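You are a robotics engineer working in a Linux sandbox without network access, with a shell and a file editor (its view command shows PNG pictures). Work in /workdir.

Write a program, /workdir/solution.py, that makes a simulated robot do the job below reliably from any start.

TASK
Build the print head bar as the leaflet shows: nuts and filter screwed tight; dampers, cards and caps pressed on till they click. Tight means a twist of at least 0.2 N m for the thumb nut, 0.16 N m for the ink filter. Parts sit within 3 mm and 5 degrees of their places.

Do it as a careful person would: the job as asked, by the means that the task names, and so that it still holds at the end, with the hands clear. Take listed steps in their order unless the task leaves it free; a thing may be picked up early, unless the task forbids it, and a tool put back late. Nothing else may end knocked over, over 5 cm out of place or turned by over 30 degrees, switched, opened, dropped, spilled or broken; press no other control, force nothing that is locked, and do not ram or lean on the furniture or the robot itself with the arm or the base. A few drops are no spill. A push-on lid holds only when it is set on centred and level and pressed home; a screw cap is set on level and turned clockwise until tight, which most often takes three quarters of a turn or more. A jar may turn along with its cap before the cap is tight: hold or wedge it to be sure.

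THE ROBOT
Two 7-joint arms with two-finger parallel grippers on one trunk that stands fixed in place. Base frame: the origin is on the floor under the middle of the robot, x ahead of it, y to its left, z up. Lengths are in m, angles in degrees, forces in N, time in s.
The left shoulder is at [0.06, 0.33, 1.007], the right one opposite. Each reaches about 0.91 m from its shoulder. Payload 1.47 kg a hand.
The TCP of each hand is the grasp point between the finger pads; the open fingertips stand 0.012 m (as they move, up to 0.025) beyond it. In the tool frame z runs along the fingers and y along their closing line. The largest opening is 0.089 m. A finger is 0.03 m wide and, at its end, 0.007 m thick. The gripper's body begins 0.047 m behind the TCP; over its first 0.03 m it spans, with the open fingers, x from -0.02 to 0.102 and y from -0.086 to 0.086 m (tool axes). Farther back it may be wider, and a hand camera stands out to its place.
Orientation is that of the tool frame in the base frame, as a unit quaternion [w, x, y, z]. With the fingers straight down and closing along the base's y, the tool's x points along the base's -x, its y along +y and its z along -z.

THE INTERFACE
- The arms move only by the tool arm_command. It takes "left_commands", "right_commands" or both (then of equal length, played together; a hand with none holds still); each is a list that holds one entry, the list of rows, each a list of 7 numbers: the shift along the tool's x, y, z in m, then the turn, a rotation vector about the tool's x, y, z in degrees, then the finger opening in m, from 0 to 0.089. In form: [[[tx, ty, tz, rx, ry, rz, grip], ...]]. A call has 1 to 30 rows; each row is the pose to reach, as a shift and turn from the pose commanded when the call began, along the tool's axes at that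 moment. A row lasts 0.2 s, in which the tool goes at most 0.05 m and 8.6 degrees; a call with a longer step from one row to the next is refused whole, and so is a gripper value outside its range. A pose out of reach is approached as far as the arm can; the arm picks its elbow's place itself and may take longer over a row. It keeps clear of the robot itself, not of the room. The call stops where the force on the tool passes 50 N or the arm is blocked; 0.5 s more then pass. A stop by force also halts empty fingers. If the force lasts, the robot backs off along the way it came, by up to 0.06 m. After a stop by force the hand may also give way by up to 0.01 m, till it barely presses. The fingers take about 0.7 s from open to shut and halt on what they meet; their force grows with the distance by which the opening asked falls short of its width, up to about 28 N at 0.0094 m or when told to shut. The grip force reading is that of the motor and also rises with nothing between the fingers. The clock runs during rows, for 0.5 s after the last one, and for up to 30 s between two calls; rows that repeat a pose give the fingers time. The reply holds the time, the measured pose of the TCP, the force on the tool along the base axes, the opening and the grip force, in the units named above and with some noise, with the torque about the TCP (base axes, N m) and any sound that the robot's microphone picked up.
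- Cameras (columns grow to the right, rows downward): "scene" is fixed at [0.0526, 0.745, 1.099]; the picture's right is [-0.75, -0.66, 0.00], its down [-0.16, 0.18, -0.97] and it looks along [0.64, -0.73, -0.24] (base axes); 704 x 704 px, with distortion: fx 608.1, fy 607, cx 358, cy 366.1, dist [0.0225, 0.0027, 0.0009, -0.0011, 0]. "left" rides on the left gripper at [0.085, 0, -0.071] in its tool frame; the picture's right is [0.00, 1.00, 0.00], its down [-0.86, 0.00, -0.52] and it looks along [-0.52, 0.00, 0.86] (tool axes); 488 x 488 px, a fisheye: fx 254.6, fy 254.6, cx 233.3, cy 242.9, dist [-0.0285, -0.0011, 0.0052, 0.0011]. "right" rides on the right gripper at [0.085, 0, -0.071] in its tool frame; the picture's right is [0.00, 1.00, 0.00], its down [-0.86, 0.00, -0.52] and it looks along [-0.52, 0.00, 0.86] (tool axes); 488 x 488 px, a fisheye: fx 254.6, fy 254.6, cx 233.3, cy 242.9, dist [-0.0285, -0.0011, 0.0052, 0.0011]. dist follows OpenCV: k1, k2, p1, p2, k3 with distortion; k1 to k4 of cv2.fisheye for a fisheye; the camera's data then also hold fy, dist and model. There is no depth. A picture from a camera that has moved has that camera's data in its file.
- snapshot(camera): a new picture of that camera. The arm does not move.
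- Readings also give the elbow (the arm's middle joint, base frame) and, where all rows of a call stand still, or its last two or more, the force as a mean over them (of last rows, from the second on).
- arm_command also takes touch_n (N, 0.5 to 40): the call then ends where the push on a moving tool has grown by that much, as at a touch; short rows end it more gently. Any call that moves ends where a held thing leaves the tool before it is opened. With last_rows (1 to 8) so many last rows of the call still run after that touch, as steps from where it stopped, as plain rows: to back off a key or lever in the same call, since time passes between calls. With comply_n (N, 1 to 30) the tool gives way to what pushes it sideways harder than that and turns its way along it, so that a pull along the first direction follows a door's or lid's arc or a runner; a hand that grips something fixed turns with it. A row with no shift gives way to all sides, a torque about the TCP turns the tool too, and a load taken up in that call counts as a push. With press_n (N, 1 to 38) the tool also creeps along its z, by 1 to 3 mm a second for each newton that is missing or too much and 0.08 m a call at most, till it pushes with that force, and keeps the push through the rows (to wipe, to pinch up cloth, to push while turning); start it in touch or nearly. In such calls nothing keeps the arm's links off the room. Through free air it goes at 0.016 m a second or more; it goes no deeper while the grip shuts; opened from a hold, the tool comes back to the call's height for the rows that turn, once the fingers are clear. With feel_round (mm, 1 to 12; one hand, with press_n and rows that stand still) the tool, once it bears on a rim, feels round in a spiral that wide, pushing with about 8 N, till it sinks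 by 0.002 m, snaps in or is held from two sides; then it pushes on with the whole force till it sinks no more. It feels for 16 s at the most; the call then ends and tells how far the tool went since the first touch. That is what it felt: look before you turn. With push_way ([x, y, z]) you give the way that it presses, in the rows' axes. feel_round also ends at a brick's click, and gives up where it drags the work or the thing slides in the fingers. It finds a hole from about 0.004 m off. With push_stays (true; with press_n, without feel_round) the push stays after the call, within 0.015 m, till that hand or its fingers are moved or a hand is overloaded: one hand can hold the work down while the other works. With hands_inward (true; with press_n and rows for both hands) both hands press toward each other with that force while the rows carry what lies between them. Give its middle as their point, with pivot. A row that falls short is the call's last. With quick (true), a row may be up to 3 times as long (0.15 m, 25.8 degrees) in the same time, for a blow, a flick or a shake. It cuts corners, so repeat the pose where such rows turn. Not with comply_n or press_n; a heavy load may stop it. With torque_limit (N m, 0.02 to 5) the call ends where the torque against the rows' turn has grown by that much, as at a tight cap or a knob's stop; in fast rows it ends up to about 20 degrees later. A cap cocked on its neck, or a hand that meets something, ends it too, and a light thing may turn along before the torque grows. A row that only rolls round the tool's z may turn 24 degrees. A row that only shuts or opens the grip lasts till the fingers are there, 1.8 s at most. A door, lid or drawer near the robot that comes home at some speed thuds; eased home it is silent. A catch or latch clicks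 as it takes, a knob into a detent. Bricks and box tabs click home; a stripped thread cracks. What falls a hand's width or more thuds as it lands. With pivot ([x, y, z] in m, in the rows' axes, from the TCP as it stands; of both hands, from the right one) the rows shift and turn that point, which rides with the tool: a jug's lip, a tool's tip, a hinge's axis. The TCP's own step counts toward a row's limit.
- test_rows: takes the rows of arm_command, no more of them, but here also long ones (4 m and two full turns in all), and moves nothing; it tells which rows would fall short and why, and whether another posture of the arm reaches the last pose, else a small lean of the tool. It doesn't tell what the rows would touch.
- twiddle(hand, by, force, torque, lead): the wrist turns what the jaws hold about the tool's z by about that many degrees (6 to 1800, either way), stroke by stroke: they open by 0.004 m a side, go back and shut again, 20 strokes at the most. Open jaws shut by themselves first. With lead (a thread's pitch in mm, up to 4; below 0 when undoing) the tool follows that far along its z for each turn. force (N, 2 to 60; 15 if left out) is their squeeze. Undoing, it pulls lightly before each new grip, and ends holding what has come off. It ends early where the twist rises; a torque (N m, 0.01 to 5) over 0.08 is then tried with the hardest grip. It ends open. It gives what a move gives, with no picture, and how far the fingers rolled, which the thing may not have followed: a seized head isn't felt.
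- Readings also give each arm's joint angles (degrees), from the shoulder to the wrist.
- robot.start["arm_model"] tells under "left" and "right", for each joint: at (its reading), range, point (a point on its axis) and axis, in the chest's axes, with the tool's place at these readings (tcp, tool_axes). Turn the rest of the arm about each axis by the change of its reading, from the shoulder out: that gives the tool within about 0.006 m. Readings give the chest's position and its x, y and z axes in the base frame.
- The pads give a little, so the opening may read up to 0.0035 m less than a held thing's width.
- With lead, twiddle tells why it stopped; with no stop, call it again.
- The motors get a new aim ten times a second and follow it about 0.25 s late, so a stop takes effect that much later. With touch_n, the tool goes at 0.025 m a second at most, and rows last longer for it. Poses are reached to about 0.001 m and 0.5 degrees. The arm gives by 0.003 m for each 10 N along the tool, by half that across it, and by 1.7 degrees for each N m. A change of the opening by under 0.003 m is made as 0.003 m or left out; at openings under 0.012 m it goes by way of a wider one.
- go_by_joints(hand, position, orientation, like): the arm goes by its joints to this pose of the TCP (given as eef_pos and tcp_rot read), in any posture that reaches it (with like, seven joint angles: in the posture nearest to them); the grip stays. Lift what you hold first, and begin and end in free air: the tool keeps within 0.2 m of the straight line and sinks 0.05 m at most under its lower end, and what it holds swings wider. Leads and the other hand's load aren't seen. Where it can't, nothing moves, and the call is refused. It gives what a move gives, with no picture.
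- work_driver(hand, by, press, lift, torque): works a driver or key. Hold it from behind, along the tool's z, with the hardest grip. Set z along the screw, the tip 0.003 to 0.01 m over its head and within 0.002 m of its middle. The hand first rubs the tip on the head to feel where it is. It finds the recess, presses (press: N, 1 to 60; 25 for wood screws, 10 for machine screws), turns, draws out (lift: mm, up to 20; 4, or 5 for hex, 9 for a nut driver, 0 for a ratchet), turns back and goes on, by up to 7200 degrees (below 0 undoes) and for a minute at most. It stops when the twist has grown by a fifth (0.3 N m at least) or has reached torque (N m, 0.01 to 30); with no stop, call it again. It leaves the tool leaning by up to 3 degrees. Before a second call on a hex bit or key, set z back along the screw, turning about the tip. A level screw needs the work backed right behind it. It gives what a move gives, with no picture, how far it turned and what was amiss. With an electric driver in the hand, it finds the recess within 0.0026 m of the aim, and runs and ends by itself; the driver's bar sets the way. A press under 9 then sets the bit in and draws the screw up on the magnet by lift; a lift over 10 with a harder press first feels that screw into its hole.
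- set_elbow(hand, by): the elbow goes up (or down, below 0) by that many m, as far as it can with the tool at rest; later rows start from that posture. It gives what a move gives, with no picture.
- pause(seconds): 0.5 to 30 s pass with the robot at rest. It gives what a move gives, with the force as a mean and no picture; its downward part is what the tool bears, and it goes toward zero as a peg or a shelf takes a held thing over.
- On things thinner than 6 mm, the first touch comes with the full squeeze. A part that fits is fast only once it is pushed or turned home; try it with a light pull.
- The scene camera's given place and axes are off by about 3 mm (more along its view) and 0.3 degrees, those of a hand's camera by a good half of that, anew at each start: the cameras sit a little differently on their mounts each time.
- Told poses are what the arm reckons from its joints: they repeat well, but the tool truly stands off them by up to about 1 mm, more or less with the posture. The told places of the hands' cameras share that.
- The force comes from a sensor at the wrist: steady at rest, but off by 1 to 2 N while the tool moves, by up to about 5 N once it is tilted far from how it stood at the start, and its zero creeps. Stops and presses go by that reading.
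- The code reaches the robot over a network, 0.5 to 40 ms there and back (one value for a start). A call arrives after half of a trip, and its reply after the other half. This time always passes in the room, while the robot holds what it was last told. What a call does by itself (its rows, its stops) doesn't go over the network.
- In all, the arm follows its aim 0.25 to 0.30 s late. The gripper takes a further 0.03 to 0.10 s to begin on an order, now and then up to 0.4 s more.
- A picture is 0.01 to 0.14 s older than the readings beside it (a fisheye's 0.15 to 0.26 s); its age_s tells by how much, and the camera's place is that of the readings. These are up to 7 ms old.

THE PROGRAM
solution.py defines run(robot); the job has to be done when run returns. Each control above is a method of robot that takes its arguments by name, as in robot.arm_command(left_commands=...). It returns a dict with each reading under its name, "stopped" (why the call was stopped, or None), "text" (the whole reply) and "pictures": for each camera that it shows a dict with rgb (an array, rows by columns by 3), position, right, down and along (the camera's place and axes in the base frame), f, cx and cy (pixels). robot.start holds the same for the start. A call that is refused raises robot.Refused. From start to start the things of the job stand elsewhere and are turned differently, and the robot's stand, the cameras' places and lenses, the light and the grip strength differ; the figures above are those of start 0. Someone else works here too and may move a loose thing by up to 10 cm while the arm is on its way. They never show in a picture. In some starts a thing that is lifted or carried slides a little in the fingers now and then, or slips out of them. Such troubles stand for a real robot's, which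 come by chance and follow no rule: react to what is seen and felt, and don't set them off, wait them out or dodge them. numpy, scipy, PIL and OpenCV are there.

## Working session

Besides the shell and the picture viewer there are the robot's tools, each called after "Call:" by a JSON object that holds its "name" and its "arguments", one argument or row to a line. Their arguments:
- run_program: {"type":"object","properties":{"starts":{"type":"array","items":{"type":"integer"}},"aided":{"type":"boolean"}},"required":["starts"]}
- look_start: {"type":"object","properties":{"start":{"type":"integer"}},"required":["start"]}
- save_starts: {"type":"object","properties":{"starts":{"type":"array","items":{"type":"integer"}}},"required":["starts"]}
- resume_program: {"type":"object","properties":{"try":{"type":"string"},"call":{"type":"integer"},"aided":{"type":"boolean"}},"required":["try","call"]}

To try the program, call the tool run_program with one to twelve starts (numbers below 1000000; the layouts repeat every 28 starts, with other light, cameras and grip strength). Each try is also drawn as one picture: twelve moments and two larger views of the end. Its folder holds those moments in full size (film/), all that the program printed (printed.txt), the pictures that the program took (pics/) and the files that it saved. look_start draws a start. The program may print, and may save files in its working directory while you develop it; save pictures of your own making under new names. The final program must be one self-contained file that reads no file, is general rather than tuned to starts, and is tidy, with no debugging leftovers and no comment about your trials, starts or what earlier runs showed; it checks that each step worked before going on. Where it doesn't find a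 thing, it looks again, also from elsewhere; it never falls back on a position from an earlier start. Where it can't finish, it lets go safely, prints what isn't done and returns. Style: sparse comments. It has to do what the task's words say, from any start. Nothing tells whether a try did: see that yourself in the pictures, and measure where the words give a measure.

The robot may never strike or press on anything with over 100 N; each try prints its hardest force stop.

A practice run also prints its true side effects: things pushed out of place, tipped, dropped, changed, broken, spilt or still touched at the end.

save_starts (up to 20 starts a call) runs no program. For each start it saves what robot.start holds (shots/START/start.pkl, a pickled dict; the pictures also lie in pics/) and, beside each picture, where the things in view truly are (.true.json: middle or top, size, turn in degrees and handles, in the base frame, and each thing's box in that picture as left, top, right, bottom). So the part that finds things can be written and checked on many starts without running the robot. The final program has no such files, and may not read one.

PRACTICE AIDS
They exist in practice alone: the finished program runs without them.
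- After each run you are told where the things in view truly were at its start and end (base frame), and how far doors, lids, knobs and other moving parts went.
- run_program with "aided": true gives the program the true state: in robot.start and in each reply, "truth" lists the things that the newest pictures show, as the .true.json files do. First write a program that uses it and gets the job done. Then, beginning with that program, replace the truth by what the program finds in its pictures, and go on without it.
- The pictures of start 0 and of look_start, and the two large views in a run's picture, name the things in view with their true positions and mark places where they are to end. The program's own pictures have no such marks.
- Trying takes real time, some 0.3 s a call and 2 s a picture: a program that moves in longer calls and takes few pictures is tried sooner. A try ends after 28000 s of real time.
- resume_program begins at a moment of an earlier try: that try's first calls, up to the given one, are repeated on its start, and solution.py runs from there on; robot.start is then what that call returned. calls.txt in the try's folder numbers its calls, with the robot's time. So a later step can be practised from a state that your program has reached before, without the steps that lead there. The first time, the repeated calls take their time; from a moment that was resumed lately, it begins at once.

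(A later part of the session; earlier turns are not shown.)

View /workdir/v/end036_0.png

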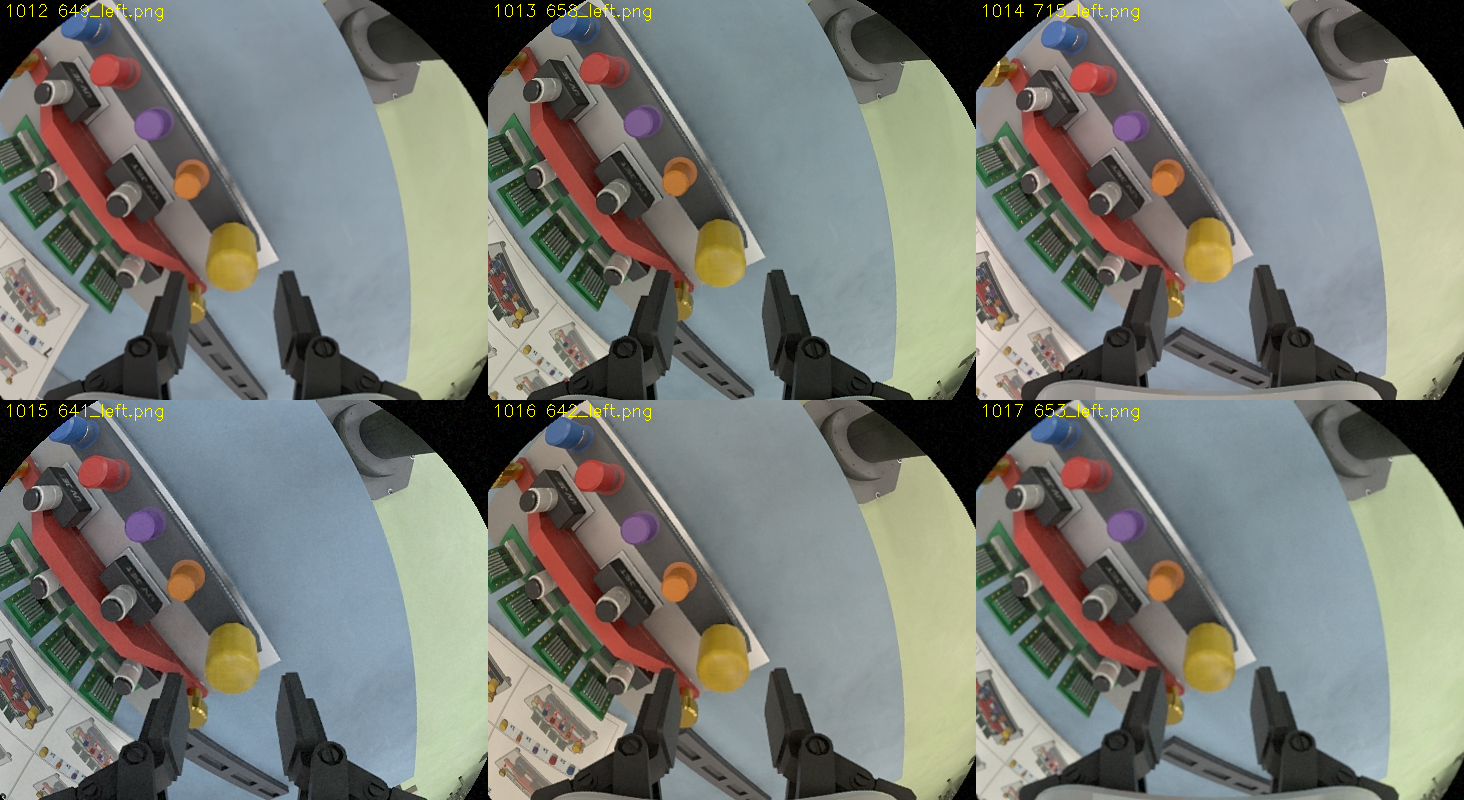

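View /workdir/v/end036_1.png

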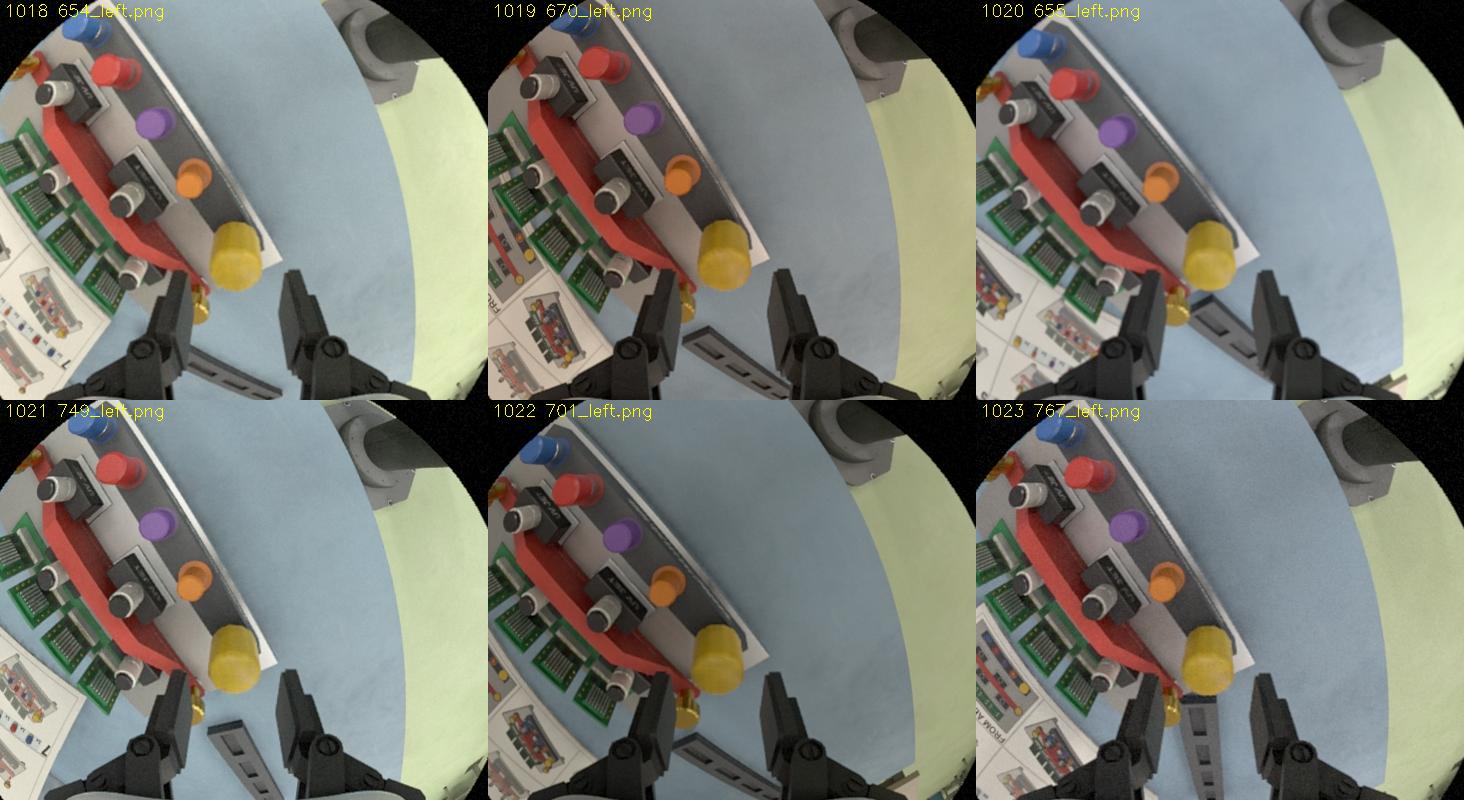

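```bash
cd /workdir; md5sum solution.py runs/036_start*/solution.py | awk '{print $1}' | sort | uniq -c; python3 -m py_compile solution.py && echo compiles; grep -nE "open\(|imread|imwrite|np\.load|pickle|truth" solution.py; for d in runs/036_start*; do echo "$d: $(tr '\n' '|' < $d/printed.txt)"; done
```

```text
     13 6a98de63cd0b2ea71e3f47361e4e3d83
compiles
runs/036_start1012: The print head bar is built.|
runs/036_start1013: The print head bar is built.|
runs/036_start1014: The print head bar is built.|
runs/036_start1015: The print head bar is built.|
runs/036_start1016: The print head bar is built.|
runs/036_start1017: The print head bar is built.|
runs/036_start1018: The print head bar is built.|
runs/036_start1019: Setback: the jaws missed the ink filter|Setback: the ink filter is not where it was|The print head bar is built.|
runs/036_start1020: The print head bar is built.|
runs/036_start1021: Setback: the thumb nut slipped out of the fingers|Setback: the thumb nut slipped out of the fingers|Setback: the thumb nut slipped out of the fingers|The print head bar is built.|
runs/036_start1022: The print head bar is built.|
runs/036_start1023: Setback: the jaws missed the thumb nut|Setback: the thumb nut slipped out of the fingers|Setback: the ink damper slipped out of the fingers|The print head bar is built.|
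```

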